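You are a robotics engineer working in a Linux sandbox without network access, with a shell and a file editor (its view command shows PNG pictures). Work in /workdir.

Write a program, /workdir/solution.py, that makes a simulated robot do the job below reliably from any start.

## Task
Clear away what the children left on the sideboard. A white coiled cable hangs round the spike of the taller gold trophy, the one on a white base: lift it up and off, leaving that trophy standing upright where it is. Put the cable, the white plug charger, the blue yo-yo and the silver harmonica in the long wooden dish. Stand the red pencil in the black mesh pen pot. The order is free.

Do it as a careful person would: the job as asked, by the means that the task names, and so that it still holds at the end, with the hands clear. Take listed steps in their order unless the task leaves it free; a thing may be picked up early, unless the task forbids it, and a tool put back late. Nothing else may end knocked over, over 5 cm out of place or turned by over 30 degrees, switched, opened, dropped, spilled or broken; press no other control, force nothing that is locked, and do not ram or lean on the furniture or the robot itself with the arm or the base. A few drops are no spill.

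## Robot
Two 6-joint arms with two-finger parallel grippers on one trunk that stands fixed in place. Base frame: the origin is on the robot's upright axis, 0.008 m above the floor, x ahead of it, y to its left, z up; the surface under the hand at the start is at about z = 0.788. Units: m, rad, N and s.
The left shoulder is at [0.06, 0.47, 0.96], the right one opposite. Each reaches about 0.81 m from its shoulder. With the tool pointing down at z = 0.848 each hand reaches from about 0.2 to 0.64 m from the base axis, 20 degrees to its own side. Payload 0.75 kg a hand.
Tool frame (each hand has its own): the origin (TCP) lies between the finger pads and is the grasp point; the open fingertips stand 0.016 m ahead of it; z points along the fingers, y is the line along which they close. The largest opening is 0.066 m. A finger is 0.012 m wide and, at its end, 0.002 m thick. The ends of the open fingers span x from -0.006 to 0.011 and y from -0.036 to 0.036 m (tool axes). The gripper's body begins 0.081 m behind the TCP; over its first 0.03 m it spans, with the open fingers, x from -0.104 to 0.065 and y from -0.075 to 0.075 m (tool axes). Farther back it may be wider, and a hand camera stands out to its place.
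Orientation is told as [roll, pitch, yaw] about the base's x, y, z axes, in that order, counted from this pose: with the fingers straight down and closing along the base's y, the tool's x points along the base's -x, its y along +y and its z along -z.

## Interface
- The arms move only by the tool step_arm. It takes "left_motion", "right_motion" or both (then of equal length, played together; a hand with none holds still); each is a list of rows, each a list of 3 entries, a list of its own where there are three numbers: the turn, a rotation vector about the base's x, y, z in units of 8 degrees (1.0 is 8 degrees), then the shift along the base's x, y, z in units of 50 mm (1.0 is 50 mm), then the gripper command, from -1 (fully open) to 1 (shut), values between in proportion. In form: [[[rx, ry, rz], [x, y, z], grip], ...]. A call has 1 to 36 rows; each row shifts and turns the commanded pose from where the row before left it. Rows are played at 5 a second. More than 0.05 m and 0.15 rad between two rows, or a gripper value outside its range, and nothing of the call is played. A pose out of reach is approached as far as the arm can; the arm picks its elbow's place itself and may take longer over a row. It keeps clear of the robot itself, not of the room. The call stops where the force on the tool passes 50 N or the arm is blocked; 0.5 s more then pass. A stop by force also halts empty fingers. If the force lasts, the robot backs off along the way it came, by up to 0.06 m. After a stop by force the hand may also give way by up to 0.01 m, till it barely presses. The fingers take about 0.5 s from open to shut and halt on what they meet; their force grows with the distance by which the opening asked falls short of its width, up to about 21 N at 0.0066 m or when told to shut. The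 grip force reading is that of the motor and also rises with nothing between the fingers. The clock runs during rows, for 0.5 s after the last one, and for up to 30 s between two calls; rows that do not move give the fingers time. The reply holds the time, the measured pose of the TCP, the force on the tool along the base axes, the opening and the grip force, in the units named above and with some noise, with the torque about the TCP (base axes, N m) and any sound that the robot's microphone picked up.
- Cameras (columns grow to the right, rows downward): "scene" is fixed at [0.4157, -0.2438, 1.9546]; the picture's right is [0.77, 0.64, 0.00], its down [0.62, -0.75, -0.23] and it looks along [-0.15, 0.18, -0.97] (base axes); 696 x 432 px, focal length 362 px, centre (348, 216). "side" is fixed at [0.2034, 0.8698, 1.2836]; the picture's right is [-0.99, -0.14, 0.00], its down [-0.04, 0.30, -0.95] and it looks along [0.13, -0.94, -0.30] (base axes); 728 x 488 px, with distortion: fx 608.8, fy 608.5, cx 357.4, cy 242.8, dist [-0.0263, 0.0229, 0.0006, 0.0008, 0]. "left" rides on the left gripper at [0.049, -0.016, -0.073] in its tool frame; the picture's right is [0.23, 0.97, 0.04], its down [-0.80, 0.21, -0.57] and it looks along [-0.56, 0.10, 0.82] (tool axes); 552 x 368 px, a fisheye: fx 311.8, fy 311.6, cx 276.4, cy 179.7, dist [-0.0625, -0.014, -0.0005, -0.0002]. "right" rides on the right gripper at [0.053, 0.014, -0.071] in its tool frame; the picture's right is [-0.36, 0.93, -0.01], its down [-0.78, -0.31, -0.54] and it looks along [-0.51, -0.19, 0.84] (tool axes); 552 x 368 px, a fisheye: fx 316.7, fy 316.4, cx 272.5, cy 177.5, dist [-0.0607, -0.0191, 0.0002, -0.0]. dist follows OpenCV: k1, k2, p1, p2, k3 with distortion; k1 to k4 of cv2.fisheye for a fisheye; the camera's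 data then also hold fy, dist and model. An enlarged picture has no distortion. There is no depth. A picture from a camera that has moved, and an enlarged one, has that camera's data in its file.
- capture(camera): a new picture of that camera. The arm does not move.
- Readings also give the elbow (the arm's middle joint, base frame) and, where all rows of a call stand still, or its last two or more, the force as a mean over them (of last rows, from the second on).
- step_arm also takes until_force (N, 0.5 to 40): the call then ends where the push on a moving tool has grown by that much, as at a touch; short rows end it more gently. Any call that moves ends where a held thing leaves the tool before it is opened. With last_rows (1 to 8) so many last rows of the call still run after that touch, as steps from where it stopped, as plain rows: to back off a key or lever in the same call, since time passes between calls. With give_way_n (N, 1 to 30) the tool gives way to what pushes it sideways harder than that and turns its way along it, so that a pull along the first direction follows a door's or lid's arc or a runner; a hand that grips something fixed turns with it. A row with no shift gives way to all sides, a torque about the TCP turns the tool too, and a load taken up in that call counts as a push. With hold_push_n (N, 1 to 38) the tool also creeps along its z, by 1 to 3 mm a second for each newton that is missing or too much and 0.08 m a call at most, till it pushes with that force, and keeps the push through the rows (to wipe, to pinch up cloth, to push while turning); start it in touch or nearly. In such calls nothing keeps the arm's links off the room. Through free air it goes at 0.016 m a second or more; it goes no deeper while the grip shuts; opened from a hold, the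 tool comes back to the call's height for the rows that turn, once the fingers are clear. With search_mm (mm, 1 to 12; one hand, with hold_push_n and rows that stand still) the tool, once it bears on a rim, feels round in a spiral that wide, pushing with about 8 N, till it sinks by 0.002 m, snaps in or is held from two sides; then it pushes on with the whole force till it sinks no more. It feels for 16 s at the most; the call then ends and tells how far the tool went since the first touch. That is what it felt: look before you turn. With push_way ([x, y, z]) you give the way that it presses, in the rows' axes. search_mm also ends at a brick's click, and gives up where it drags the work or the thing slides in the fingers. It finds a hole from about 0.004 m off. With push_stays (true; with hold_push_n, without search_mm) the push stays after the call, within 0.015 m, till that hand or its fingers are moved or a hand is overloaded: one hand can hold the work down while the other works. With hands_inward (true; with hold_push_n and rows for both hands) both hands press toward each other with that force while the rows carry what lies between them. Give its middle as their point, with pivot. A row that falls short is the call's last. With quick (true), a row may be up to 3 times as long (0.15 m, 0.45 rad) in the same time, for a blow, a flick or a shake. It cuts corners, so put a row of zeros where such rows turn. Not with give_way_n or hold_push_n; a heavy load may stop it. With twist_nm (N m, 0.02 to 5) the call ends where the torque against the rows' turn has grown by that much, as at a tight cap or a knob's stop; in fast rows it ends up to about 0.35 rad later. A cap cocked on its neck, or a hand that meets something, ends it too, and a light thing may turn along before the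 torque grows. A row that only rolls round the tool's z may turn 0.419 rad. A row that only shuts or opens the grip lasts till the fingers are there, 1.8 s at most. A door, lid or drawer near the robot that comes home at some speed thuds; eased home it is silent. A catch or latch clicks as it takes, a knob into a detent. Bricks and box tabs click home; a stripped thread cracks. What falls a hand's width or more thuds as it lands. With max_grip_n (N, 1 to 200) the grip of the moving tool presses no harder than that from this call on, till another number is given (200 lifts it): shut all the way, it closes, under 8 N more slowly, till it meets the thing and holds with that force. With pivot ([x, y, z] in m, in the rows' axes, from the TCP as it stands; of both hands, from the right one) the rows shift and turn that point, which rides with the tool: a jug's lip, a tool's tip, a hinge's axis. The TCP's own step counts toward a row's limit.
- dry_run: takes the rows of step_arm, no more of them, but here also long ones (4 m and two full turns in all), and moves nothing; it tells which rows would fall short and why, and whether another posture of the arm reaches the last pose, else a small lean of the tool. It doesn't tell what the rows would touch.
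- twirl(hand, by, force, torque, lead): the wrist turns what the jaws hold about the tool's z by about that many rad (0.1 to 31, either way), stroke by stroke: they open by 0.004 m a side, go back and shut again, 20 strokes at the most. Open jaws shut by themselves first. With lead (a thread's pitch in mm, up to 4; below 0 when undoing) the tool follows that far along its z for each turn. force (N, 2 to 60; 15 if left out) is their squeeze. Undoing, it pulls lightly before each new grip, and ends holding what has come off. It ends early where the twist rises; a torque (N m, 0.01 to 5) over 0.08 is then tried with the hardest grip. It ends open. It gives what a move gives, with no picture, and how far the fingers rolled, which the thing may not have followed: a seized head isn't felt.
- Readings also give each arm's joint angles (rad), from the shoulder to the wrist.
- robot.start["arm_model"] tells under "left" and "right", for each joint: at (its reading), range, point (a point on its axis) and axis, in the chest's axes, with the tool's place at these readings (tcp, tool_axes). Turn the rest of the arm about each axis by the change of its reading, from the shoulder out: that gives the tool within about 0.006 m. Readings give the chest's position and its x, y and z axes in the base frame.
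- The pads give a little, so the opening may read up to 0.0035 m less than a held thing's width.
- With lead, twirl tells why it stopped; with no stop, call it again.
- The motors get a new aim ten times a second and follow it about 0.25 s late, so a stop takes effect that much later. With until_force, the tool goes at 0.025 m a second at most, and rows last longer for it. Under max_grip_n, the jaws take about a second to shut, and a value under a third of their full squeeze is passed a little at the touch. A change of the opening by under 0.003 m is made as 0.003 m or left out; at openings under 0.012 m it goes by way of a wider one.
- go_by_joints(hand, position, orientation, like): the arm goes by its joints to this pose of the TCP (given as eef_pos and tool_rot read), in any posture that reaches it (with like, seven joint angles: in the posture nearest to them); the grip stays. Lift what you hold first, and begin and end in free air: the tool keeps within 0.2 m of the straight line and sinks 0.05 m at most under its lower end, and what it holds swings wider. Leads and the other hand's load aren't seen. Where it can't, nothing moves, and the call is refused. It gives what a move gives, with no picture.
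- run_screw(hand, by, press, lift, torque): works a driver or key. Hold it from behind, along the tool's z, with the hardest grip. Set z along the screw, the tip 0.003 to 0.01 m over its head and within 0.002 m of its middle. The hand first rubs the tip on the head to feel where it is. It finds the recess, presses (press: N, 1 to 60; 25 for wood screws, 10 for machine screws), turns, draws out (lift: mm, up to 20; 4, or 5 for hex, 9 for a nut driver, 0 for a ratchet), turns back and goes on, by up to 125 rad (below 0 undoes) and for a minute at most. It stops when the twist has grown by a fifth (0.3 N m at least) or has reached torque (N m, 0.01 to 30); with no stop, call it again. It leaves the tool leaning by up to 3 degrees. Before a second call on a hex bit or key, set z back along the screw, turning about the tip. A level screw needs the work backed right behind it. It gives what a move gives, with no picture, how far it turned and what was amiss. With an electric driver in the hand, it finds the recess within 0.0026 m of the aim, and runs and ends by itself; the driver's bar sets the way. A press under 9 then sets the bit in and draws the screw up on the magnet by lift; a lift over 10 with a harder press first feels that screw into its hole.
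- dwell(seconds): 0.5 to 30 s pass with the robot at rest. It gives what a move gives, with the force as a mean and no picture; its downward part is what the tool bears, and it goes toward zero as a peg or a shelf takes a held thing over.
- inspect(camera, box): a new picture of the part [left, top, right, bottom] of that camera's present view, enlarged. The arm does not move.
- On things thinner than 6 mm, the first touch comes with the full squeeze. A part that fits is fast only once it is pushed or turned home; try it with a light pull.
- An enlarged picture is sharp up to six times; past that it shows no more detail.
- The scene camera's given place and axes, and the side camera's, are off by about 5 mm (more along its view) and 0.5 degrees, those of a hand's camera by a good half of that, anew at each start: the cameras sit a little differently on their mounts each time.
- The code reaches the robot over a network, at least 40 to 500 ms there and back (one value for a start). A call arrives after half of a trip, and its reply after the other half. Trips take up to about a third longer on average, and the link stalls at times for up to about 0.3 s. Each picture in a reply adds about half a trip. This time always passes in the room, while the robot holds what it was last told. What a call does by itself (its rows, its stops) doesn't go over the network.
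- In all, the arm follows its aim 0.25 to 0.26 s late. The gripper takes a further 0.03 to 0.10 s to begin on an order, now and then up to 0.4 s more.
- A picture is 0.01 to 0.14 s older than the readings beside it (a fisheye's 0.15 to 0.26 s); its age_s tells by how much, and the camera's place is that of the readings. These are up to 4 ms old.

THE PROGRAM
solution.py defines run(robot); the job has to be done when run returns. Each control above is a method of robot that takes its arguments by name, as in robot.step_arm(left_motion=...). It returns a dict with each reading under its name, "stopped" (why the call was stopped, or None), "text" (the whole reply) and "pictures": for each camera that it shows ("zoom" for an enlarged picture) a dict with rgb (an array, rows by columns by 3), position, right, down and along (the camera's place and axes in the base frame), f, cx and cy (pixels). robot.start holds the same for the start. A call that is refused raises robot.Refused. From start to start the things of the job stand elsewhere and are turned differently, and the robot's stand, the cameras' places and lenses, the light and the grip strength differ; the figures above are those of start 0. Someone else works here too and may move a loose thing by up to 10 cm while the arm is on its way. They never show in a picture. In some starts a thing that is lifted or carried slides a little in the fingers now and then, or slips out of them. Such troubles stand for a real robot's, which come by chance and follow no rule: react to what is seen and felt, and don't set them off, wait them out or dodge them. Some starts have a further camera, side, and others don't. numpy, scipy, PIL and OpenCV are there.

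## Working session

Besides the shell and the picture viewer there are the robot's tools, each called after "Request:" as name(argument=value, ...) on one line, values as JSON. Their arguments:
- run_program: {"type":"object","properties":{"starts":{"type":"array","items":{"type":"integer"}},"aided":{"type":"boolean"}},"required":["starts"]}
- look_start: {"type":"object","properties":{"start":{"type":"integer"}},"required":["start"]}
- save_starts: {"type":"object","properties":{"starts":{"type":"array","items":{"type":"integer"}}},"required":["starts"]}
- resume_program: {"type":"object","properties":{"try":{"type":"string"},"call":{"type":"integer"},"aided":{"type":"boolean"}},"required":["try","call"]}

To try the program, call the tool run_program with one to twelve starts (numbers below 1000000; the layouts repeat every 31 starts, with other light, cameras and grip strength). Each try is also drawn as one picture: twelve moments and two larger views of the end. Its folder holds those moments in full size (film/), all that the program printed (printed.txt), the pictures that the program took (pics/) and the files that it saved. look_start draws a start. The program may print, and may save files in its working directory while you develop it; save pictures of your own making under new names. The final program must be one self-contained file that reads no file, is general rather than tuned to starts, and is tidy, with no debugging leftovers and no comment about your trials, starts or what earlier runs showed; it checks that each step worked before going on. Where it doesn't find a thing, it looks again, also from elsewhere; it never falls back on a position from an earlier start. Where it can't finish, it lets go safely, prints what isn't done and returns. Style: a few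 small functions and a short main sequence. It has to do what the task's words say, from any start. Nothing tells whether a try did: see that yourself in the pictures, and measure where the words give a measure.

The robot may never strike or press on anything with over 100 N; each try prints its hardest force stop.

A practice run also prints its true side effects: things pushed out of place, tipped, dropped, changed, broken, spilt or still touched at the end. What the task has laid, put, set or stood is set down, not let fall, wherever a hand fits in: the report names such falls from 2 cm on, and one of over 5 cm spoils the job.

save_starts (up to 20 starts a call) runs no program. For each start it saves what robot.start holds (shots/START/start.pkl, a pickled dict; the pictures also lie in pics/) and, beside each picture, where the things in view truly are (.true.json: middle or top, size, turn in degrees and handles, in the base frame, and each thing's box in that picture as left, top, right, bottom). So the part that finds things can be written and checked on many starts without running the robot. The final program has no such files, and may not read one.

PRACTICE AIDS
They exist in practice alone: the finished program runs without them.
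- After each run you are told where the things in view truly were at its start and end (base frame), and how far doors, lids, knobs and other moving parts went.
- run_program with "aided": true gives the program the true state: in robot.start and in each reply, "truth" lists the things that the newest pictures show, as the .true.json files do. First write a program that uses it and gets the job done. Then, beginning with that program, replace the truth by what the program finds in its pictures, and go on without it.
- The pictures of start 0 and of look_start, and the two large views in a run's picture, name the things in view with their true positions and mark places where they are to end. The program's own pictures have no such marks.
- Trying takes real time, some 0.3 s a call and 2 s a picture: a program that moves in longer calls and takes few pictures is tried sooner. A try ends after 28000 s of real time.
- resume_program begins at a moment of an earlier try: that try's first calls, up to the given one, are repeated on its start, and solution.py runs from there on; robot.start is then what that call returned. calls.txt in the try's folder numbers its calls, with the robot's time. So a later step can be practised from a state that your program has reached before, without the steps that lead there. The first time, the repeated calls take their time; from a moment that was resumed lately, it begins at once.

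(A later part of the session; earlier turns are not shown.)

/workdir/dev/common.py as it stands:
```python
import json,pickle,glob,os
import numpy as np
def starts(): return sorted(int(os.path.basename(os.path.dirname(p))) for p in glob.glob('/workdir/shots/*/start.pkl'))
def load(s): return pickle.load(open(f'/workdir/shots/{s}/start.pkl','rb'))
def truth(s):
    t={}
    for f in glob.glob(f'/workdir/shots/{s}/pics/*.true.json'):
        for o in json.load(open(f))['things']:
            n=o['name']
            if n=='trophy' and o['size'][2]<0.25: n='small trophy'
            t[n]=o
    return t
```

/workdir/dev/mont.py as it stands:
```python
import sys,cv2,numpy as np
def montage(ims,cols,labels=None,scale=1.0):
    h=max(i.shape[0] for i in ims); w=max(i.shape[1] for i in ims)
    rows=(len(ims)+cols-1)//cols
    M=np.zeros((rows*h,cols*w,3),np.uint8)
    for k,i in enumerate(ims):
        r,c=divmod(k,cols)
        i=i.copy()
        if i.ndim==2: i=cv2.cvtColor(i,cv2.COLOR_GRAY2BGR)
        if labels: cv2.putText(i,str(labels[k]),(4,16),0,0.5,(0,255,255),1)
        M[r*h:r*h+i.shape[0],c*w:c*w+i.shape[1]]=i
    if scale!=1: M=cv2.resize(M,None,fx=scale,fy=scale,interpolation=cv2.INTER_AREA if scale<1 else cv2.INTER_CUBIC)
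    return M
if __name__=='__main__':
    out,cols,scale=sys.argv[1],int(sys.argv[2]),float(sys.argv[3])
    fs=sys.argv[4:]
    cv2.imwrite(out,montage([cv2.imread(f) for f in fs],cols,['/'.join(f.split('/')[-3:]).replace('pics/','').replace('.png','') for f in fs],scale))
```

```bash
cd /workdir; ls runs/003_start0 runs/003_start0/pics; grep -v "^left_\|^right_\|^chest" runs/003_start0/printed.txt | cut -c1-420 | head -60; head -12 runs/003_start0/calls.txt | cut -c1-200
```

```text
runs/003_start0:
calls.txt
film
film.png
log.pkl
pics
printed.txt
solution.py

runs/003_start0/pics:
000_left.json
000_left.png
000_right.json
000_right.png
000_scene.json
000_scene.png
000_side.json
000_side.png
008_scene.json
008_scene.png
009_zoom.json
009_zoom.png
010_zoom.json
010_zoom.png
011_zoom.json
011_zoom.png
012_zoom.json
012_zoom.png
013_zoom.json
013_zoom.png
014_zoom.json
014_zoom.png
016_left.json
016_left.png
017_zoom.json
017_zoom.png
020_left.json
020_left.png
022_left.json
022_left.png
024_left.json
024_left.png
027_left.json
027_left.png
043_left.json
043_left.png
044_side.json
044_side.png
dict_keys(['stopped', 'text', 't', 'left_eef_pos', 'left_tool_rot', 'left_wrist_force', 'left_ft_torque', 'left_gripper_width', 'left_grasp_force', 'left_joint angles', 'left_elbow', 'right_eef_pos', 'right_tool_rot', 'right_wrist_force', 'right_ft_torque', 'right_gripper_width', 'right_grasp_force', 'right_joint angles', 'right_elbow', 'chest position', 'chest axes', 'truth', 'pictures', 'arm_model'])
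['Refused', '__class__', '__copy__', '__deepcopy__', '__delattr__', '__dict__', '__dir__', '__doc__', '__eq__', '__firstlineno__', '__format__', '__ge__', '__getattr__', '__getattribute__', '__getstate__', '__gt__', '__hash__', '__init__', '__init_subclass__', '__le__', '__lt__', '__module__', '__ne__', '__new__', '__reduce__', '__reduce_ex__', '__repr__', '__setattr__', '__sizeof__', '__static_attributes__', '__str_
[{'name': 'coiled cable', 'centre': [0.43, 0.278, 1.018], 'corners': [[0.45, 0.238, 1.018], [0.444, 0.32, 1.025], [0.396, 0.294, 1.013], [0.432, 0.23, 1.017]], 'top_z': 1.025}, {'name': 'carved wooden dish', 'centre': [0.492, -0.257, 0.81], 'size': [0.277, 0.126, 0.044], 'yaw': -109.0, 'tilt': 0, 'foot_top_z': [0.787, 0.832]}, {'name': 'plug charger', 'centre': [0.412, 0.14, 0.799], 'size': [0.058, 0.034, 0.022], 'ya
left to [0.27 0.1  1.25] err [  1.    0.9 -68.9] [-0.11 -0.11 -0.11] F [-10.3, 19.7, -18.0] w 0.0659 None [] t 1.0 3.2
t: 1.0
left hand out of reach, approached as far as the arm can: row 2 (row 2: joint 5 at its end (1 is at the shoulder); short by 0.011 m and 0.0 rad)
left joints allow a turn about the tool's z of: [4.014, -1.92]
left to [0.27 0.1  1.25] err [  1.    0.7 -68.6] [-0.11 -0.11 -0.11] F [-11.2, 21.4, -19.3] w 0.0659 None [] t 1.9 2.6
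left to [0.27 0.1  1.25] err [  1.    0.7 -68.6] [-0.11 -0.11 -0.11] F [-10.3, 20.1, -18.6] w 0.0659 None [] t 2.8 2.5
left to [0.25 0.55 1.25] err [ -2.6  -1.9 -67.4] [-0.8   0.29 -0.06] F [-7.7, -4.3, -9.8] w 0.0659 None [] t 5.9 8.4
right to [ 0.27 -0.2   1.25] err [ 11.1   5.1 -25.8] [ 1.83 -1.38 -0.09] F [-13.0, -17.7, -38.1] w 0.0659 None [] t 7.4 4.4
right to [ 0.22 -0.35  1.2 ] err [  8.8   3.4 -24.8] [0.   0.23 0.  ] F [7.1, 6.2, 11.7] w 0.0659 None [] t 9.1 4.7
cap 1.4633831977844238
1.5659205913543701 6.00 times; it has an f, cx and cy of its own {'position': array([ 0.4157, -0.2438,  1.9546]), 'right': array([0.7685, 0.6398, 0.    ]), 'down': array([ 0.6223, -0.7475, -0.2324]), 'along': array([-0.1487,  0.1786, -0.9726]), 'f': 2170.6, 'cx': -396.0, 'cy': 573.0, 'age_s': 0.056, 'rgb': (432, 696, 3)}
1.7435474395751953 6.00 times; it has an f, cx and cy of its own {'position': array([ 0.4157, -0.2438,  1.9546]), 'right': array([0.7685, 0.6398, 0.    ]), 'down': array([ 0.6223, -0.7475, -0.2324]), 'along': array([-0.1487,  0.1786, -0.9726]), 'f': 2170.6, 'cx': -90.0, 'cy': 258.0, 'age_s': 0.025, 'rgb': (432, 696, 3)}
2.0737783908843994 6.00 times; it has an f, cx and cy of its own {'position': array([ 0.4157, -0.2438,  1.9546]), 'right': array([0.7685, 0.6398, 0.    ]), 'down': array([ 0.6223, -0.7475, -0.2324]), 'along': array([-0.1487,  0.1786, -0.9726]), 'f': 2170.6, 'cx': 336.0, 'cy': -36.0, 'age_s': 0.037, 'rgb': (432, 696, 3)}
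1.6239955425262451 2.00 times; it has an f, cx and cy of its own {'position': array([ 0.4157, -0.2438,  1.9546]), 'right': array([0.7685, 0.6398, 0.    ]), 'down': array([ 0.6223, -0.7475, -0.2324]), 'along': array([-0.1487,  0.1786, -0.9726]), 'f': 723.5, 'cx': 258.0, 'cy': 138.0, 'age_s': 0.043, 'rgb': (432, 696, 3)}
{'position': array([ 0.4157, -0.2438,  1.9546]), 'right': array([0.7685, 0.6398, 0.    ]), 'down': array([ 0.6223, -0.7475, -0.2324]), 'along': array([-0.1487,  0.1786, -0.9726]), 'f': 2232.6, 'cx': -420.3, 'cy': 580.1, 'age_s': 0.045, 'rgb': (432, 696, 3)}
left to [0.27 0.25 1.25] err [ -0.1   5.5 -68.4] [0.   0.23 0.  ] F [-7.6, 9.8, -10.3] w 0.0659 None [] t 13.5 7.6
{'position': array([0.2222, 0.2396, 1.2536]), 'right': array([-0.2275,  0.9729, -0.0411]), 'down': array([0.7977, 0.2104, 0.5652]), 'along': array([ 0.5584,  0.0958, -0.824 ]), 'f': 547.9, 'cx': 276.6, 'cy': 266.5, 'age_s': 0.17, 'rgb': (552, 552, 3)}
left to [0.282 0.027 1.105] err [ -0.8   4.6 -68.8] [ 0.29  0.11 -0.11] F [-9.3, 20.3, -8.1] w 0.0659 None [] t 16.2 6.4
left to [0.282 0.027 0.955] err [ -0.1   1.4 -65.6] [-0.29 -0.23 -0.06] F [1.4, -3.1, 4.9] w 0.0659 None [] t 17.9 4.6
left to [0.282 0.027 0.875] err [ -0.6   2.3 -66.6] [-0.17 -0.23 -0.06] F [1.3, -2.6, 4.4] w 0.0659 None [] t 19.6 4.1
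left to [0.282 0.027 0.875] err [ -0.5   2.4 -67. ] [-0.29 -0.29 -0.06] F [3.4, -6.7, 7.6] w 0.0517 None [] t 21.6 5.3
left to [0.332 0.087 0.855] err [ -0.1 -13.4 -48.7] [-2.59 -1.59 -0.61] F [3.4, -13.7, 19.6] w 0.0517 None [] t 23.2 4.1
left to [0.332 0.087 0.83 ] err [  0.1 -13.2 -24.2] [-3.1  -1.77 -0.22] F [-1.9, 1.1, 5.0] w 0.0515 stopped in row 1 (left hand): the force on the tool passed its limit at 70 N (the readings are from after the stop); the commanded pose is now the measured one [] t 24.3 3.7
left to [0.332 0.087 0.827] err [  0.1 -13.2 -21.1] [-3.1  -1.77 -0.22] F [1.5, -4.2, 7.5] w 0.0515 None [] t 25.2 2.8
left to [0.332 0.087 0.824] err [  0.1 -13.3 -18.1] [-3.1  -1.77 -0.22] F [2.1, -4.4, 9.3] w 0.0515 None [] t 26.1 2.6
left to [0.332 0.087 0.821] err [  0.4 -13.5 -15.1] [-3.21 -1.89 -0.22] F [0.8, -2.8, 14.4] w 0.0517 None [] t 26.9 2.7
left to [0.332 0.087 0.818] err [  0.1 -13.6 -12.4] [-3.38 -2.   -0.17] F [1.5, -2.0, 18.6] w 0.0517 None [] t 27.9 3.4
left to [0.332 0.087 0.815] err [  0.4 -13.9  -9.3] [-3.5  -2.12 -0.18] F [-0.2, 0.5, 22.4] w 0.0517 None [] t 28.7 2.7
left to [0.332 0.087 0.812] err [  1.2 -14.7  -5.9] [-3.73 -2.29 -0.19] F [-4.2, 4.8, 23.8] w 0.0517 None [] t 29.6 2.9
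left to [0.332 0.087 0.809] err [  1.6 -15.3  -2.9] [-3.9  -2.41 -0.08] F [-3.7, 4.6, 29.3] w 0.0517 None [] t 30.5 2.9
left to [0.332 0.087 0.806] err [  2.  -15.7   0. ] [-4.01 -2.52 -0.09] F [-4.5, 6.9, 32.7] w 0.0517 None [] t 31.4 3.2
left to [0.332 0.087 0.803] err [  2.1 -15.8   3. ] [-4.01 -2.58 -0.09] F [-5.4, 7.4, 38.2] w 0.0517 None [] t 32.3 3.0
left to [0.332 0.087 0.8  ] err [  2.1 -15.8   6. ] [-4.12 -2.58  0.02] F [-12.5, 17.1, 42.9] w 0.0517 None [] t 33.1 3.1
left to [0.332 0.087 0.797] err [  2.5 -16.1   9.4] [-4.12 -2.7   0.07] F [1.3, -2.5, 0.5] w 0.0515 stopped in row 1 (left hand): the force on the tool passed its limit at 54 N (the readings are from after the stop); the commanded pose is now the measured one [] t 34.3 3.9
left to [0.332 0.087 0.855] err [ -0.3 -11.7  -6.5] [-2.81 -1.78  0.01] F [-2.3, 1.4, -8.9] w 0.0515 None [] t 35.9 3.9
left to [0.332 0.087 0.785] err [  0.4 -12.5  64. ] [-2.98 -1.89  0.07] F [2.9, -3.6, -1.2] w 0.0515 stopped in row 1 (left hand): the force on the tool changed by as much as was asked; the commanded pose now lies on the row's line, as far along as the tool got [] t 37.1 3.8
t: 37.1
left joints allow a turn about the tool's z of: [4.014, -2.094]
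stops so far: 2, the hardest at 70 N
stopped in row 1 (left hand): the force on the tool changed by as much as was asked; the commanded pose now lies on the row's line, as far along as the tool got
left to [0.332 0.087 0.785] err [  0.4 -12.5  64. ] [-2.98 -1.89  0.07] F [3.0, -4.7, 0.2] w 0.0515 None [] t 38.0 2.8
left to [0.332 0.087 0.905] err [  0.3 -12.6  47.5] [-1.49 -0.92  0.1 ] F [-0.1, 1.3, -7.4] w 0.0515 None [] t 39.3 4.6
1 1.0 s step_arm
2 1.9 s step_arm
3 2.8 s step_arm
4 5.9 s step_arm
5 7.4 s step_arm
6 9.1 s step_arm
7 9.3 s capture
8 9.6 s inspect
9 9.8 s inspect
10 10.2 s inspect
11 10.5 s inspect
12 10.7 s inspect
```

View /workdir/runs/003_start0/film.png

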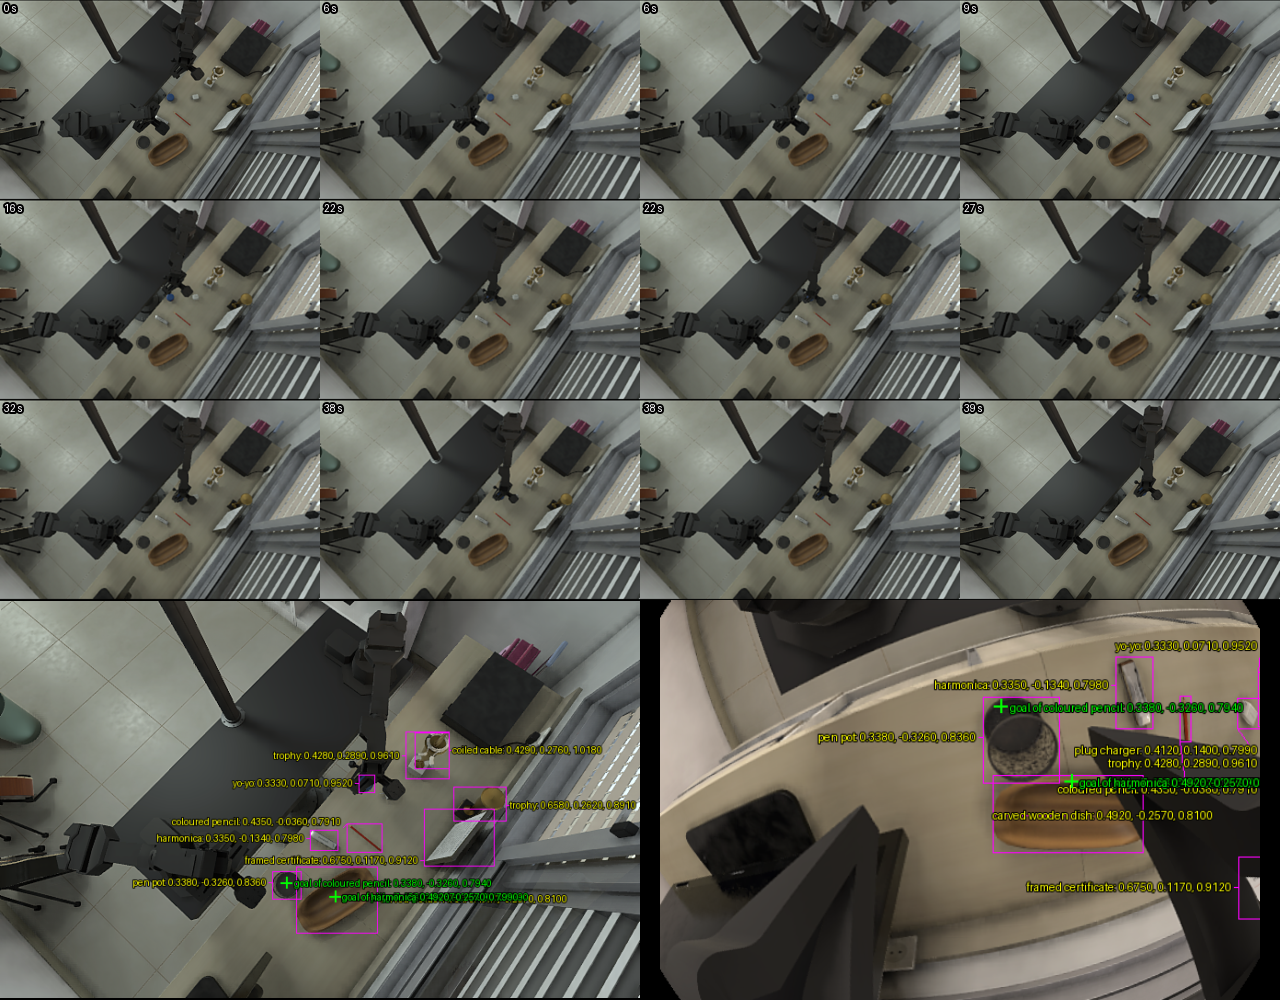

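```bash
cd /workdir; P=runs/003_start0/pics; python3 dev/mont.py view/m1.png 3 0.9 $P/009_zoom.png $P/010_zoom.png $P/011_zoom.png $P/012_zoom.png $P/014_zoom.png $P/017_zoom.png;  python3 dev/mont.py view/m2.png 3 1 $P/016_left.png $P/02*_left.png $P/043_left.png; grep -n "out of reach\|joints allow" runs/003_start0/printed.txt | cut -c1-250
```

```text
14:left hand out of reach, approached as far as the arm can: row 2 (row 2: joint 5 at its end (1 is at the shoulder); short by 0.011 m and 0.0 rad)
23:left joints allow a turn about the tool's z of: [4.014, -1.92]
75:left joints allow a turn about the tool's z of: [4.014, -2.094]
```

View /workdir/view/m1.png

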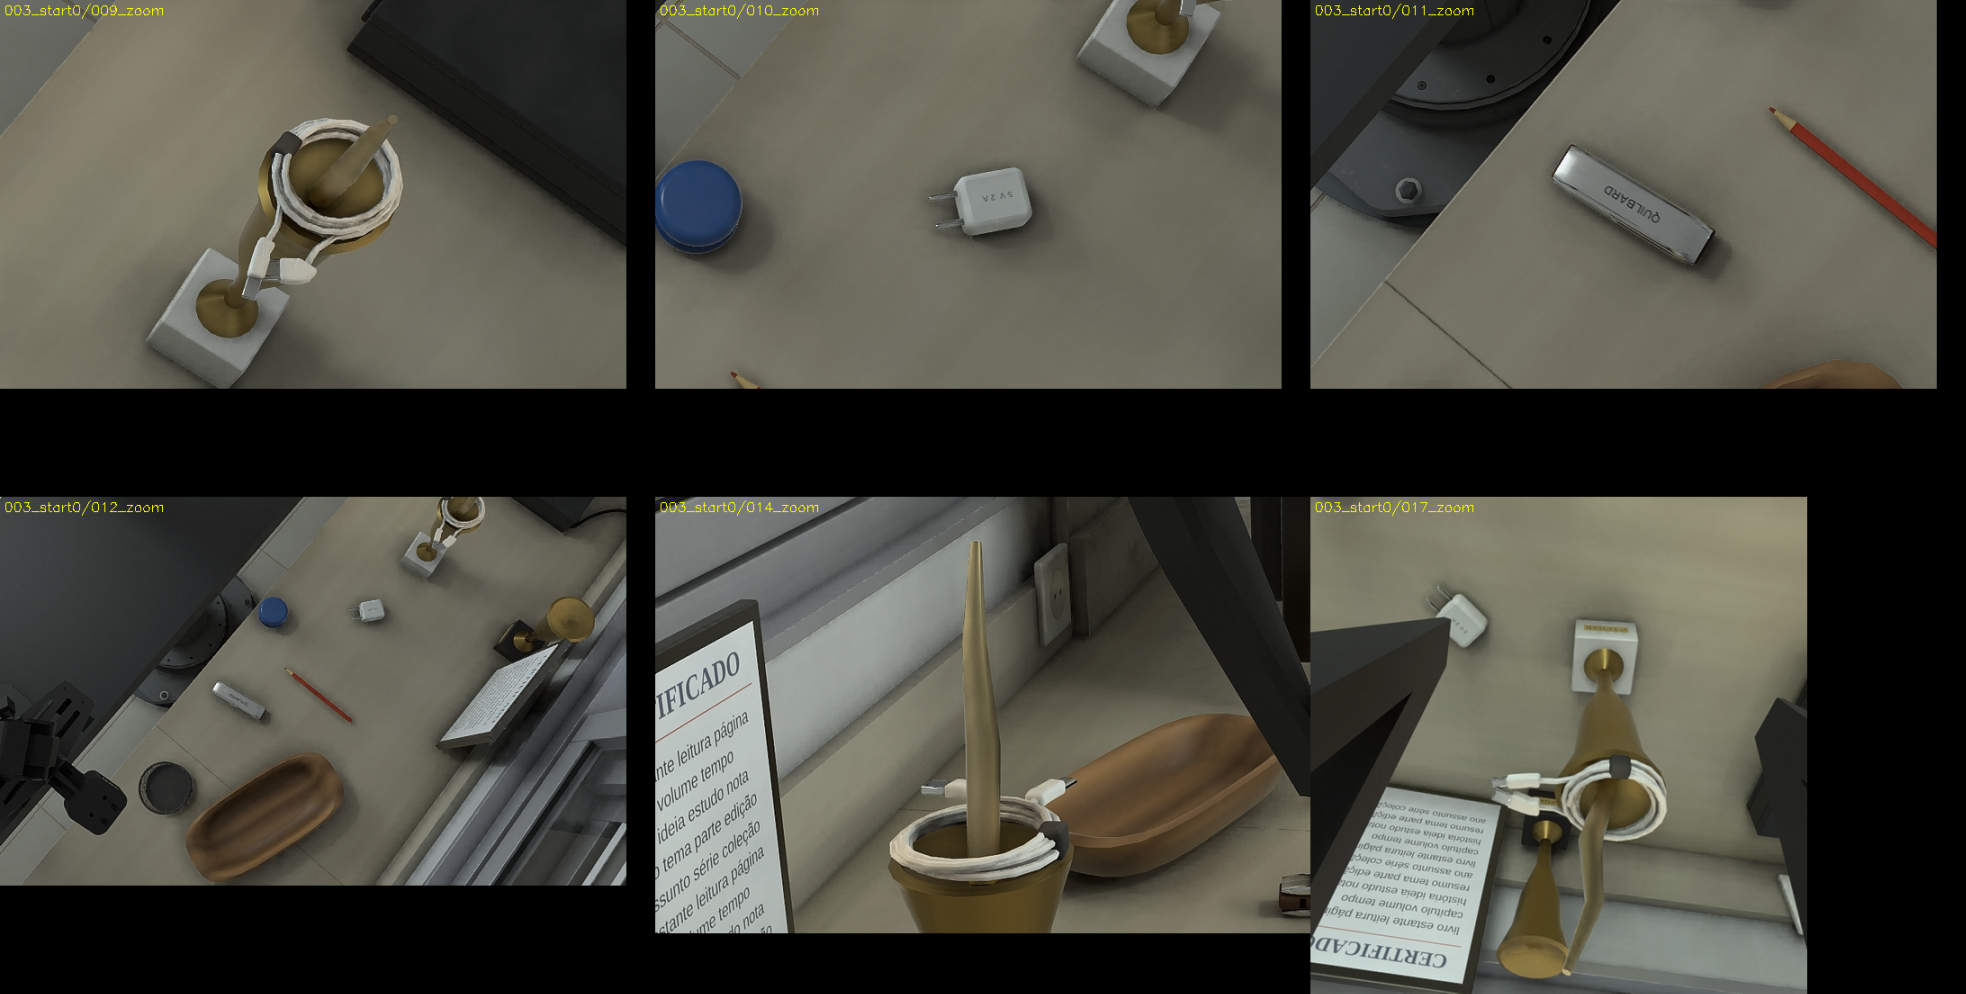

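View /workdir/view/m2.png

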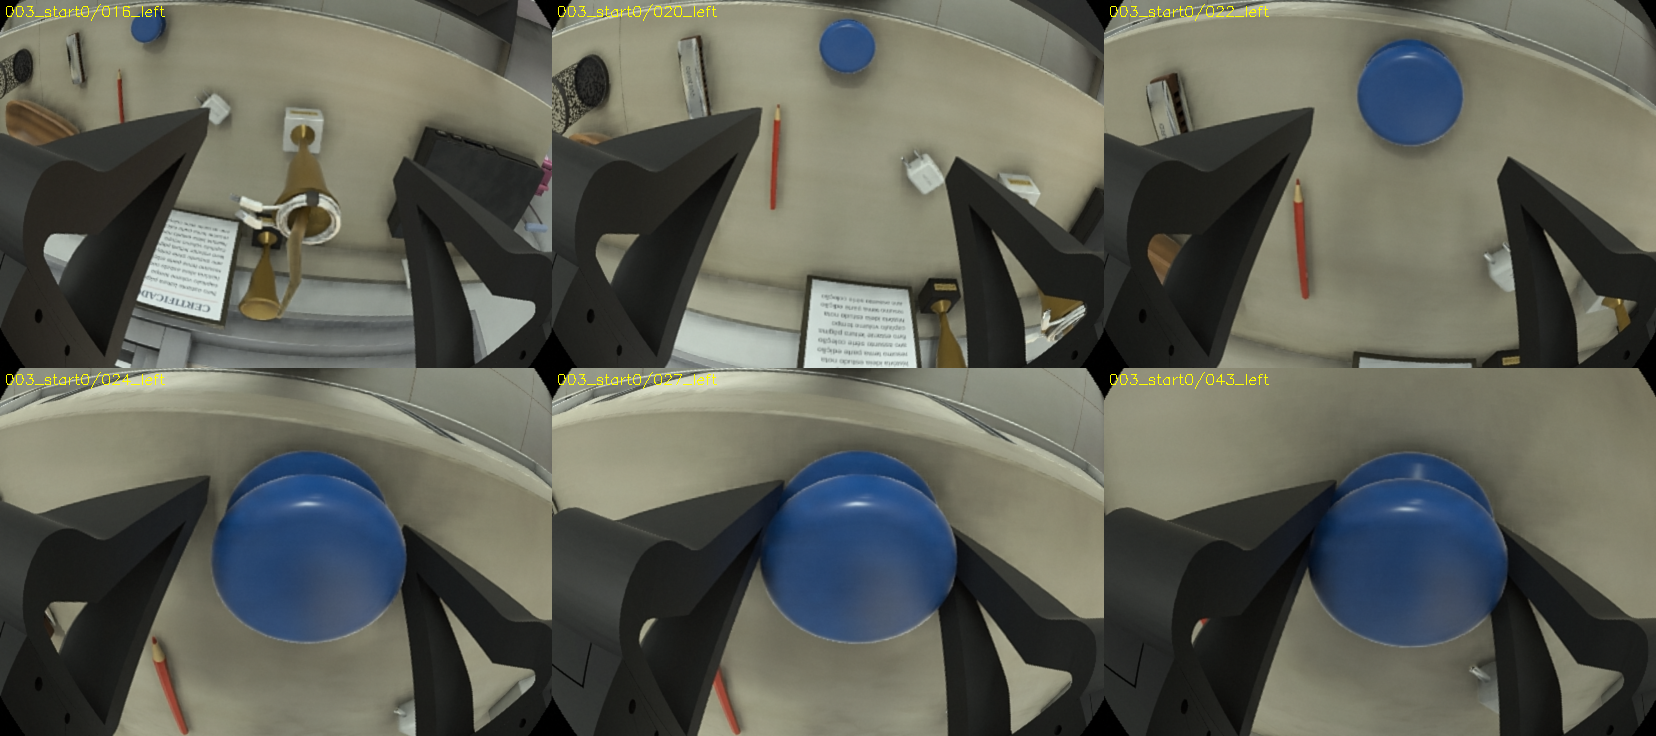

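```bash
cd /workdir/dev; cat >> common.py <<'E'
from scipy.spatial.transform import Rotation as Rot
def project(p,X):
    d=np.atleast_2d(X)-p['position']
    c=d@np.array([p['right'],p['down'],p['along']]).T
    if p.get('model')=='fisheye':
        r=np.hypot(c[:,0],c[:,1])+1e-12; th=np.arctan2(r,c[:,2]); k=p['dist']
        td=th*(1+k[0]*th**2+k[1]*th**4+k[2]*th**6+k[3]*th**8)
        xy=c[:,:2]*(td/r)[:,None]
    else:
        xy=c[:,:2]/c[:,2:]
        if p.get('model')=='radial':
            k=p['dist']; r2=(xy**2).sum(1,keepdims=True); xy=xy*(1+k[0]*r2+k[1]*r2**2)
    return xy*[p['f'],p.get('fy',p['f'])]+[p['cx'],p['cy']]
def perturb(p,w,t,about=None):
    R=Rot.from_rotvec(w).as_matrix(); q=dict(p)
    a=p['position'] if about is None else np.array(about)
    q['position']=a+R@(p['position']-a)+t
    for k in('right','down','along'): q[k]=R@p[k]
    return q
E
cat > camerr.py <<'E'
from common import *
from scipy.optimize import least_squares
np.set_printoptions(precision=1,suppress=True,linewidth=250)
def pts(o):
    c=np.array(o['centre']); s=np.array(o['size'])/2; n=o['name']
    a=np.linspace(0,2*np.pi,48)
    if n in('yo-yo','pen pot'):
        k=.7 if n=='yo-yo' else 1
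        return np.concatenate([c+np.c_[s[0]*np.cos(a),s[0]*np.sin(a),0*a+z*k] for z in(-s[2],s[2])])
    B=np.array([[x,y,z] for x in(-1,1) for y in(-1,1) for z in(-1,1)])*s
    R=Rot.from_euler('z',o['yaw'],degrees=True).as_matrix()
    if n=='coloured pencil': B=B[:,[0,2,1]]
    if n in('coloured pencil','harmonica'): return c+B@R.T
for s in starts():
    d=load(s); out=[s]
    for cam in('scene','left','right'):
        p=d['pictures'][cam]
        th=[(pts(o),np.array(o['box'],float)) for o in json.load(open(f'../shots/{s}/pics/000_{cam}.true.json'))['things'] if 'size' in o and 'box' in o and pts(o) is not None]
        if len(th)<3: continue
        def res(x):
            q=perturb(p,x[:3],x[3:],None if cam=='scene' else d[cam+'_eef_pos'])
            r=[]
            for P,b in th:
                u=project(q,P); r+=list(np.r_[u.min(0),u.max(0)]-b)
            return np.r_[r,x[3:]/.006]
        f=least_squares(res,np.zeros(6),loss='soft_l1')
        out+=[cam,np.degrees(f.x[:3]),f.x[3:]*1000,round(np.median(abs(f.fun)),1)]
        if cam!='scene': out+=[np.round(d[cam+'_joint angles'][0],1)]
    print(*out)
E
python3 camerr.py
```

```text
0 scene [ 0.   0.4 -0.2] [ 0.5  0.1 -0. ] 0.5 left [-1.5 -4.3 -5.7] [-15.2  -4.  -27.6] 1.7 1.0 right [-4.5 -3.   2.6] [-36.5   1.7  -7.5] 1.3 0.9
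1 scene [0.  0.2 0.3] [-0.1  0.1  0.6] 0.3 left [  3.6 -13.    3.1] [-95.2 -24.7 -62. ] 3.7 0.9 right [ 4.7 -6.3  4.8] [ -2.4   5.1 -70.5] 0.9 -0.0
2 scene [ 0.   0.4 -0.2] [ 0.7  0.4 -0.3] 0.3 left [-0.1  7.7  6.3] [ 1.7 -5.6 -3.2] 3.6 0.0 right [-0.9  0.5 -3.3] [-9.8 -0.  -9.1] 1.8 0.9
3 scene [ 0.5 -0.   0.2] [ 0.8 -0.1  2.8] 0.5 left [ 0.8 -9.3  2.4] [-57.6 -11.3 -25.7] 1.9 0.9 right [-1.7 -0.7  1.8] [-6.4  2.9 -8.4] 0.8 1.1
4 scene [0.7 0.3 0.5] [-1.7  0.3  5.7] 0.6 right [ 0.1 -5.3 -1.1] [-36.5   3.4  -2.9] 1.1 0.9
5 scene [-0.1 -0.7 -0.1] [-0.1  0.5 -0.6] 0.4 left [-11.6  -7.2   0.8] [   1.5  -19.  -144.5] 3.3 0.0 right [ 2.7  5.3 -7.1] [ 26.1  21.3 -37. ] 3.4 0.0
6 scene [-0.2  0.1  0.4] [ 0.2  1.6 -2. ] 0.5 right [-4.6 -2.3 -2. ] [-8.9 -3.  -1.1] 1.6 1.1
7 scene [-0.2 -0.2 -0.5] [1.2 1.7 7.7] 0.3 left [-0.5 -2.9 -2.9] [ 2.6  0.7 -5.2] 1.7 -0.8 right [-1.6  0.6  0.3] [-7.3  3.2  1.7] 1.0 1.1
8 scene [ 0.3  0.3 -0.2] [ 0.4 -0.3  3. ] 0.3 left [-2.   1.5 -0.7] [-5.3  0.3 -4.2] 0.9 1.0 right [ 0.3 -4.7 -1.6] [-6.5  3.5 -5.3] 1.7 1.0
9 scene [ 0.1  0.1 -0.2] [0.1 0.8 0.2] 0.3 left [-0.2 -2.2 -2. ] [-1.6 -3.2 -4.6] 1.1 -0.7 right [-1.6 -3.4 -1.5] [-0.9  4.2 -6.6] 1.1 0.9
10 scene [ 0.1 -0.1  0.1] [0.1 0.1 1.9] 0.6 left [ -7.2 -10.8  -3.3] [-19.2  -0.  -87.9] 3.2 -0.0 right [-2.7  0.7  0.6] [ 3.8 -2.4  4.2] 1.4 0.0
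11 scene [ 0.6  0.3 -0.1] [-0.2 -0.1  1. ] 0.5 left [ 0.5 -2.8 -1.5] [ -4.5  -3.7 -59.1] 0.9 0.0 right [ 4.1 -8.   0. ] [  -3.5   18.  -117.6] 3.0 -0.0
12 scene [ 0.2  0.1 -0.1] [-0.7 -0.7 -3.6] 0.6 left [ 3.  -4.7 -0.3] [-22.6 -24.8  -6.6] 2.7 1.1 right [-2.  -4.1  1.1] [-13.2   1.2  -7. ] 1.8 1.0
13 scene [-0.4 -0.3  0.3] [1.2 0.3 2.2] 0.5 right [-2.2 -1.2 -2. ] [-15.9  -1.7   0.1] 1.0 0.9
14 scene [-0.2  0.2 -0.1] [ 0.9 -0.1  4. ] 0.3 left [-2.7  6.9  3.2] [35.3  0.3 -6.3] 1.7 0.0 right [ 0.3 -1.8  0.2] [-6.   8.6 -1. ] 1.4 0.0
15 scene [ 0.1  0.2 -0.3] [ 0.  -0.8 -0.8] 0.3 left [-3.2 -0.1  2. ] [ 10.6  -5.8 -13. ] 3.2 -0.0 right [ 0.5 -2.2  3.3] [ -4.2  -1.6 -10.3] 0.7 0.0
16 scene [-0.2 -0.   0. ] [0.7 0.2 2.4] 0.5 left [-4.   6.9  9.2] [  2.3 -32.3 -17.1] 5.4 -0.0 right [2.  0.6 0.1] [ -0.9  16.5 -25.8] 4.4 -0.0
17 scene [-0.3  0.1  0.1] [-0.4  0.  -1.2] 0.5 left [  2.9 -10.4  -1.4] [  5.6 -30.7  -9.5] 2.5 -1.0 right [ 2.9 -7.3 -2.5] [-20.5  11.1 -78.4] 2.3 0.0
18 scene [ 0.1 -0.2 -0.7] [-0.4  3.4  3. ] 0.5 right [-1.9  3.2  1.3] [-3.2  2.3 -0.7] 0.9 0.9
19 scene [ 0.  -0.1 -0.1] [-0.3  0.1  4.5] 0.5 left [-12.4 -13.1   1.5] [ -30.8   -9.5 -137.6] 1.8 -0.0 right [ 1.8 22.2 -3. ] [ 92.2   4.9 -59.9] 1.9 -0.0
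20 scene [ 0.  -0.4 -0.1] [ 0.4 -0.7  4.1] 0.2 left [-2.8  4.3  3. ] [ 1.3 -3.  -0.5] 1.9 -0.0 right [-2.9 -8.7 -1.2] [-44.4  22.7  -4.9] 3.8 -0.0
21 scene [-0.1  0.1 -0.1] [ 0.5 -0.4 -0.2] 0.4 right [-0.8 -3.   3.8] [-10.2   4.   -1.5] 1.7 1.1
22 scene [ 0.1 -0.4  0.8] [-0.8  0.3  1.9] 0.5 right [-1.1 -3.3  0.5] [-7.5  1.3 -4.6] 1.0 1.0
23 scene [-0.4 -0.  -0.3] [-0.   0.4  9.1] 0.6 right [-1.1 -6.6 -2.9] [-8.9  0.1 -5.6] 1.5 1.1
24 scene [-0.   0.1  0.4] [1.1 0.  6. ] 0.4 left [0.4 9.7 7.8] [  9.3 -14.6  -2.8] 4.9 0.0 right [ 4.7 -6.3  6.2] [  8.1   8.7 -66.7] 3.6 -0.0
25 scene [-0.2  0.5  0.3] [ 0.2 -0.4  0.6] 0.5 right [-1.5 -1.3 -1.6] [-3.6 -1.4 -3.2] 1.2 0.9
26 scene [-0.1 -0.3  0. ] [ 1.5 -1.8  3.8] 0.7 left [-2.4 -2.8  0.5] [-7.1 -4.  -0.5] 0.8 1.1 right [-1.1 -2.4 -0.1] [-7.4  0.6 -4.1] 0.7 1.0
27 scene [-0.2 -0.1  0.1] [-1.5 -0.3  8.6] 0.6 left [-9.5 14.6  6.1] [  65.    -3.7 -143.5] 0.9 0.0 right [ 1.1 -4.4  2.5] [  1.3 -18.3 -31.7] 1.5 0.2
28 scene [-0.1 -0.3 -0.2] [ 0.7 -0.4  1.2] 0.5 right [ 3.8 -0.4  0.6] [-8.2  1.1 -4.4] 4.1 0.7
29 scene [-0.3  0.1  0.3] [-0.5  0.1 -0.5] 0.4 left [-5.  -8.6  4.3] [-45.7  11.1  -3.7] 1.9 -0.0 right [ 5.6 -5.  -0. ] [ -2.   25.4 -74.2] 4.0 0.0
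30 scene [-0.1 -0.1  0.1] [1.2 0.  4. ] 0.6 left [ 8.6  7.2 10.5] [ -0.9 -68.  -10.2] 10.1 0.0 right [ 2.  -4.7 -5.5] [   7.8   55.6 -140.4] 4.2 0.0
31 scene [0.6 0.  0.9] [0.2 0.1 0. ] 0.2 left [ 0.9 -4.5 -5.2] [-20.3 -15.8 -22.4] 2.2 1.0 right [-4.2 -3.5  3.2] [-40.5   0.9  -6.8] 2.0 0.9
32 scene [ 0.   0.2 -0.1] [-0.2 -0.   0.6] 0.3 left [  3.2 -10.6   2.5] [-78.5 -21.3 -49.3] 2.4 0.9 right [ 5.2 -4.7  4.9] [  4.7  11.  -80.9] 1.7 -0.0
33 scene [-0.1  0.1 -0.5] [ 0.8 -0.3  1.7] 0.6 right [-1.6  1.6 -3.8] [-4.3  0.1 -5.6] 0.9 1.0
35 scene [-0.4 -0.3  0.4] [ 0.3 -0.1  0.3] 0.2 right [-1.1 -4.7 -1.6] [-28.4   6.1  -3.6] 1.2 0.9
36 scene [-0. -0. -0.] [ 0.1  0.3 -0.1] 0.4 left [-2.6  3.2  4.2] [ 3.1 -2.  -3.3] 4.4 0.0 right [ 4.3  5.7 -6.7] [ 32.9  28.5 -55.2] 4.2 0.0
37 scene [ 0.6  0.2 -0.1] [-0.2  1.3 -2.1] 0.6 right [-5.7 -1.6 -1.5] [-7.7  0.4  2.8] 3.8 1.1
38 scene [ 0.1 -0.1 -0.1] [0.  0.2 0.4] 0.3 right [-0.2  1.7  0.5] [-2.8  1.6  0.6] 1.5 1.1
39 scene [-0.  -0.4 -0.5] [1.  1.1 7.7] 0.7 left [-3.8 12.   7.4] [  3.3 -10.6  -2. ] 1.8 -0.7 right [-0.1 -5.3 -1.2] [-9.8  3.8 -5.5] 1.3 1.0
```

```bash
cd /workdir/dev; sed -e "s/p=d\['pictures'\]\[cam\]/p=dict(d['pictures'][cam]); p.pop('model',None)/" -e "s/for cam in('scene','left','right')/for cam in('left','right')/" camerr.py > camerr2.py; python3 camerr2.py; cd ..; python3 - <<'E'
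import sys; sys.path.insert(0,'dev')
from common import *
import cv2
from mont import montage
log=pickle.load(open('runs/003_start0/log.pkl','rb'))
T=truth(0)
ims=[]
for tag,r in log:
    if tag in('l','lz'):
        p=list(r['pictures'].values())[0]
        im=cv2.cvtColor(p['rgb'],cv2.COLOR_RGB2BGR).copy()
        for n in('yo-yo','plug charger','harmonica','coloured pencil','trophy','coiled cable'):
            o=T[n]; P=[o['centre']]
            if n=='trophy': P=[o['centre'][:2]+[z] for z in o['foot_top_z']]
            if n=='coloured pencil': P=[np.array(o['centre'])+[s*.075,0,0] for s in(-1,1)]
            if n=='coiled cable': P+=o['corners']
            for u in project(p,np.array(P)): cv2.drawMarker(im,tuple(int(v) for v in u),(255,0,255),0,8)
        ims.append(im)
cv2.imwrite('view/m1.png',montage(ims[:4],4,scale=.85))
E
```

```text
0 left [-17.9   0.6 -14.7] [  6.  132.1   7. ] 2.8 1.0 right [17.3 15.2  6.5] [  60.4 -112.2   -4.8] 4.4 0.9
1 left [-21.5   0.3 -15.9] [ -6.1 221.8  -3. ] 1.6 0.9 right [27.6  5.1 14.7] [  24.9 -207.9   -2.4] 4.2 -0.0
2 left [-20.   -4.2 -15.5] [ 2.5 95.2  0.8] 3.3 0.0 right [0.5 7.9 0.7] [ -5.9  -1.9 163.3] 7.6 0.9
3 left [-26.    1.2 -10.3] [ -6.3 185.2   1. ] 3.1 0.9 right [-0.4  2.6  4.5] [-22.4   3.   58.1] 2.1 1.1
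4 right [  2.4 -14.5   6.3] [-149.9   -9.1   69.7] 3.0 0.9
5 left [-20.5  -4.7 -20. ] [  2.5 182.6  -2.9] 6.0 0.0 right [20.8  1.   7.6] [  -0.5 -188.2    4.6] 2.4 0.0
6 right [17.5  3.1  7.1] [   7.2 -161.8   39.2] 2.7 1.1
7 left [-27.7  16.  -10.9] [ 79.6 334.5  -5.3] 5.6 -0.8 right [17.4  4.7  9.8] [   0.  -114.2   25.8] 5.9 1.1
8 left [-25.9   4.  -10.7] [  8.9 151.    0.6] 2.0 1.0 right [18.8  1.5  4. ] [   2.4 -109.5   26.2] 3.6 1.0
9 left [-26.3   9.6  -9.3] [  0.5 298.3  -5. ] 3.8 -0.7 right [16.  -3.8  9.4] [  -8.3 -113.5    2.2] 1.4 0.9
10 left [-22.1  -6.4 -20.5] [  0.5 200.3  -1.7] 5.9 -0.0 right [18.4 13.5 12.2] [  94.9 -195.5   80.7] 4.9 0.0
11 left [-20.4   4.2 -12.1] [  7.6 171.1   1.5] 3.6 0.0 right [35.  36.9  2.6] [ 144.7 -233.2 -126.6] 6.6 -0.0
12 left [-27.9   1.4  -8.1] [-12.1 160.3 -12.8] 10.9 1.1 right [11.8 -4.4  6.3] [-58.9 -92.6  60.1] 8.3 1.0
13 right [20.5  3.1  8.4] [   4.3 -143.    -6.6] 6.4 0.9
14 left [-21.1  -7.  -19.5] [  7.3 170.9 -46. ] 1.0 0.0 right [23.5 -2.4 15.6] [   2.8 -191.7    0.7] 9.5 0.0
15 left [-24.5  -8.7 -20.2] [  1.9 187.7 -22.3] 3.7 -0.0 right [19.7 -2.9 15.9] [   0.5 -167.9   -2.5] 0.8 0.0
16 left [-32.4  -2.2 -18.3] [  8.  283.7  -6.8] 4.2 -0.0 right [35.4 26.7  2.4] [  76.2 -279.6   -1.1] 8.4 -0.0
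17 left [-26.4   8.6  -8.3] [ 35.  252.   -3.3] 3.5 -1.0 right [19.4  6.2  4.7] [  -3.4 -150.9   -2.3] 2.1 0.0
18 right [19.6  4.8 13.4] [  -0.2 -132.6    7.9] 4.5 0.9
19 left [-22.8  -7.6 -17.7] [ -3.8 200.2  -3.7] 5.5 -0.0 right [17.4  4.6 17.3] [  44.9 -159.1    0.7] 2.0 -0.0
20 left [-23.8   1.6 -14.4] [  6.1 278.6  -2.1] 4.3 -0.0 right [18.  -3.8 13.5] [   0.2 -182.2    8.4] 11.9 -0.0
21 right [14.8  1.  12.1] [ -0.7 -80.7  15.1] 6.2 1.1
22 right [ 0.5 -6.3  3.7] [-50.8  -6.3  19.7] 2.3 1.0
23 right [-3.2 -3.   5.5] [-42.4  16.9 112.5] 6.6 1.1
24 left [-27.1  -1.1 -17. ] [ 16.4 288.1 -16.6] 4.3 0.0 right [15.5 -5.6 20.3] [   0.1 -132.1    3.1] 2.5 -0.0
25 right [13.3  6.4  4.2] [  -2.5 -103.6   72.7] 8.9 0.9
26 left [-17.5   3.   -5.8] [  0.9 108.2  70.5] 4.6 1.1 right [18.9  1.9  7.7] [   3.5 -108.5   18.8] 6.9 1.0
27 left [-29.4  15.5 -19.3] [147.1 233.   -5.4] 4.1 0.0 right [17.6 -8.  20.5] [  -2.9 -149.8   -2.7] 3.8 0.2
28 right [21.8  6.9 12. ] [   4.7 -106.1   27.8] 5.6 0.7
29 left [-33.3  -2.7 -13.8] [  7.7 439.7  -4.2] 4.8 -0.0 right [30.6 17.9  1.7] [  60.9 -197.6   -9.3] 3.6 0.0
30 left [-23.5  24.    5.4] [  6.4 200.9  -1. ] 10.7 0.0 right [33.9 12.1 10.6] [  36.1 -169.8  -66.9] 1.4 0.0
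31 left [-22.7   0.7 -17.2] [  1.  188.9   9.4] 3.8 1.0 right [18.9 12.4 10. ] [  25.9 -133.9    9.6] 4.3 0.9
32 left [-23.8   0.6 -13.9] [ -2.9 226.7  -3.7] 2.5 0.9 right [27.1 13.9 13.6] [  64.2 -203.7   -2.4] 3.7 -0.0
33 right [-0.5  5.5 -2. ] [-6.6 -1.8 69.5] 3.9 1.0
35 right [ -0.3 -20.9   6.1] [-175.7   -2.6   41.4] 2.4 0.9
36 left [-27.3  -1.2 -16.1] [  4.3 291.7  -4.3] 8.4 0.0 right [22.3  0.6  9. ] [  -0.1 -183.9    4.1] 2.9 0.0
37 right [17.9  8.   8.3] [  36.5 -170.9   51.4] 6.1 1.1
38 right [17.3  5.4  8.9] [   4.1 -109.3   15. ] 3.5 1.1
39 left [-29.1   8.9  -7.5] [  6.4 260.   -6. ] 3.3 -0.7 right [ 8.7 -2.4  0.6] [-29.8 -44.2  57.2] 3.9 1.0
```

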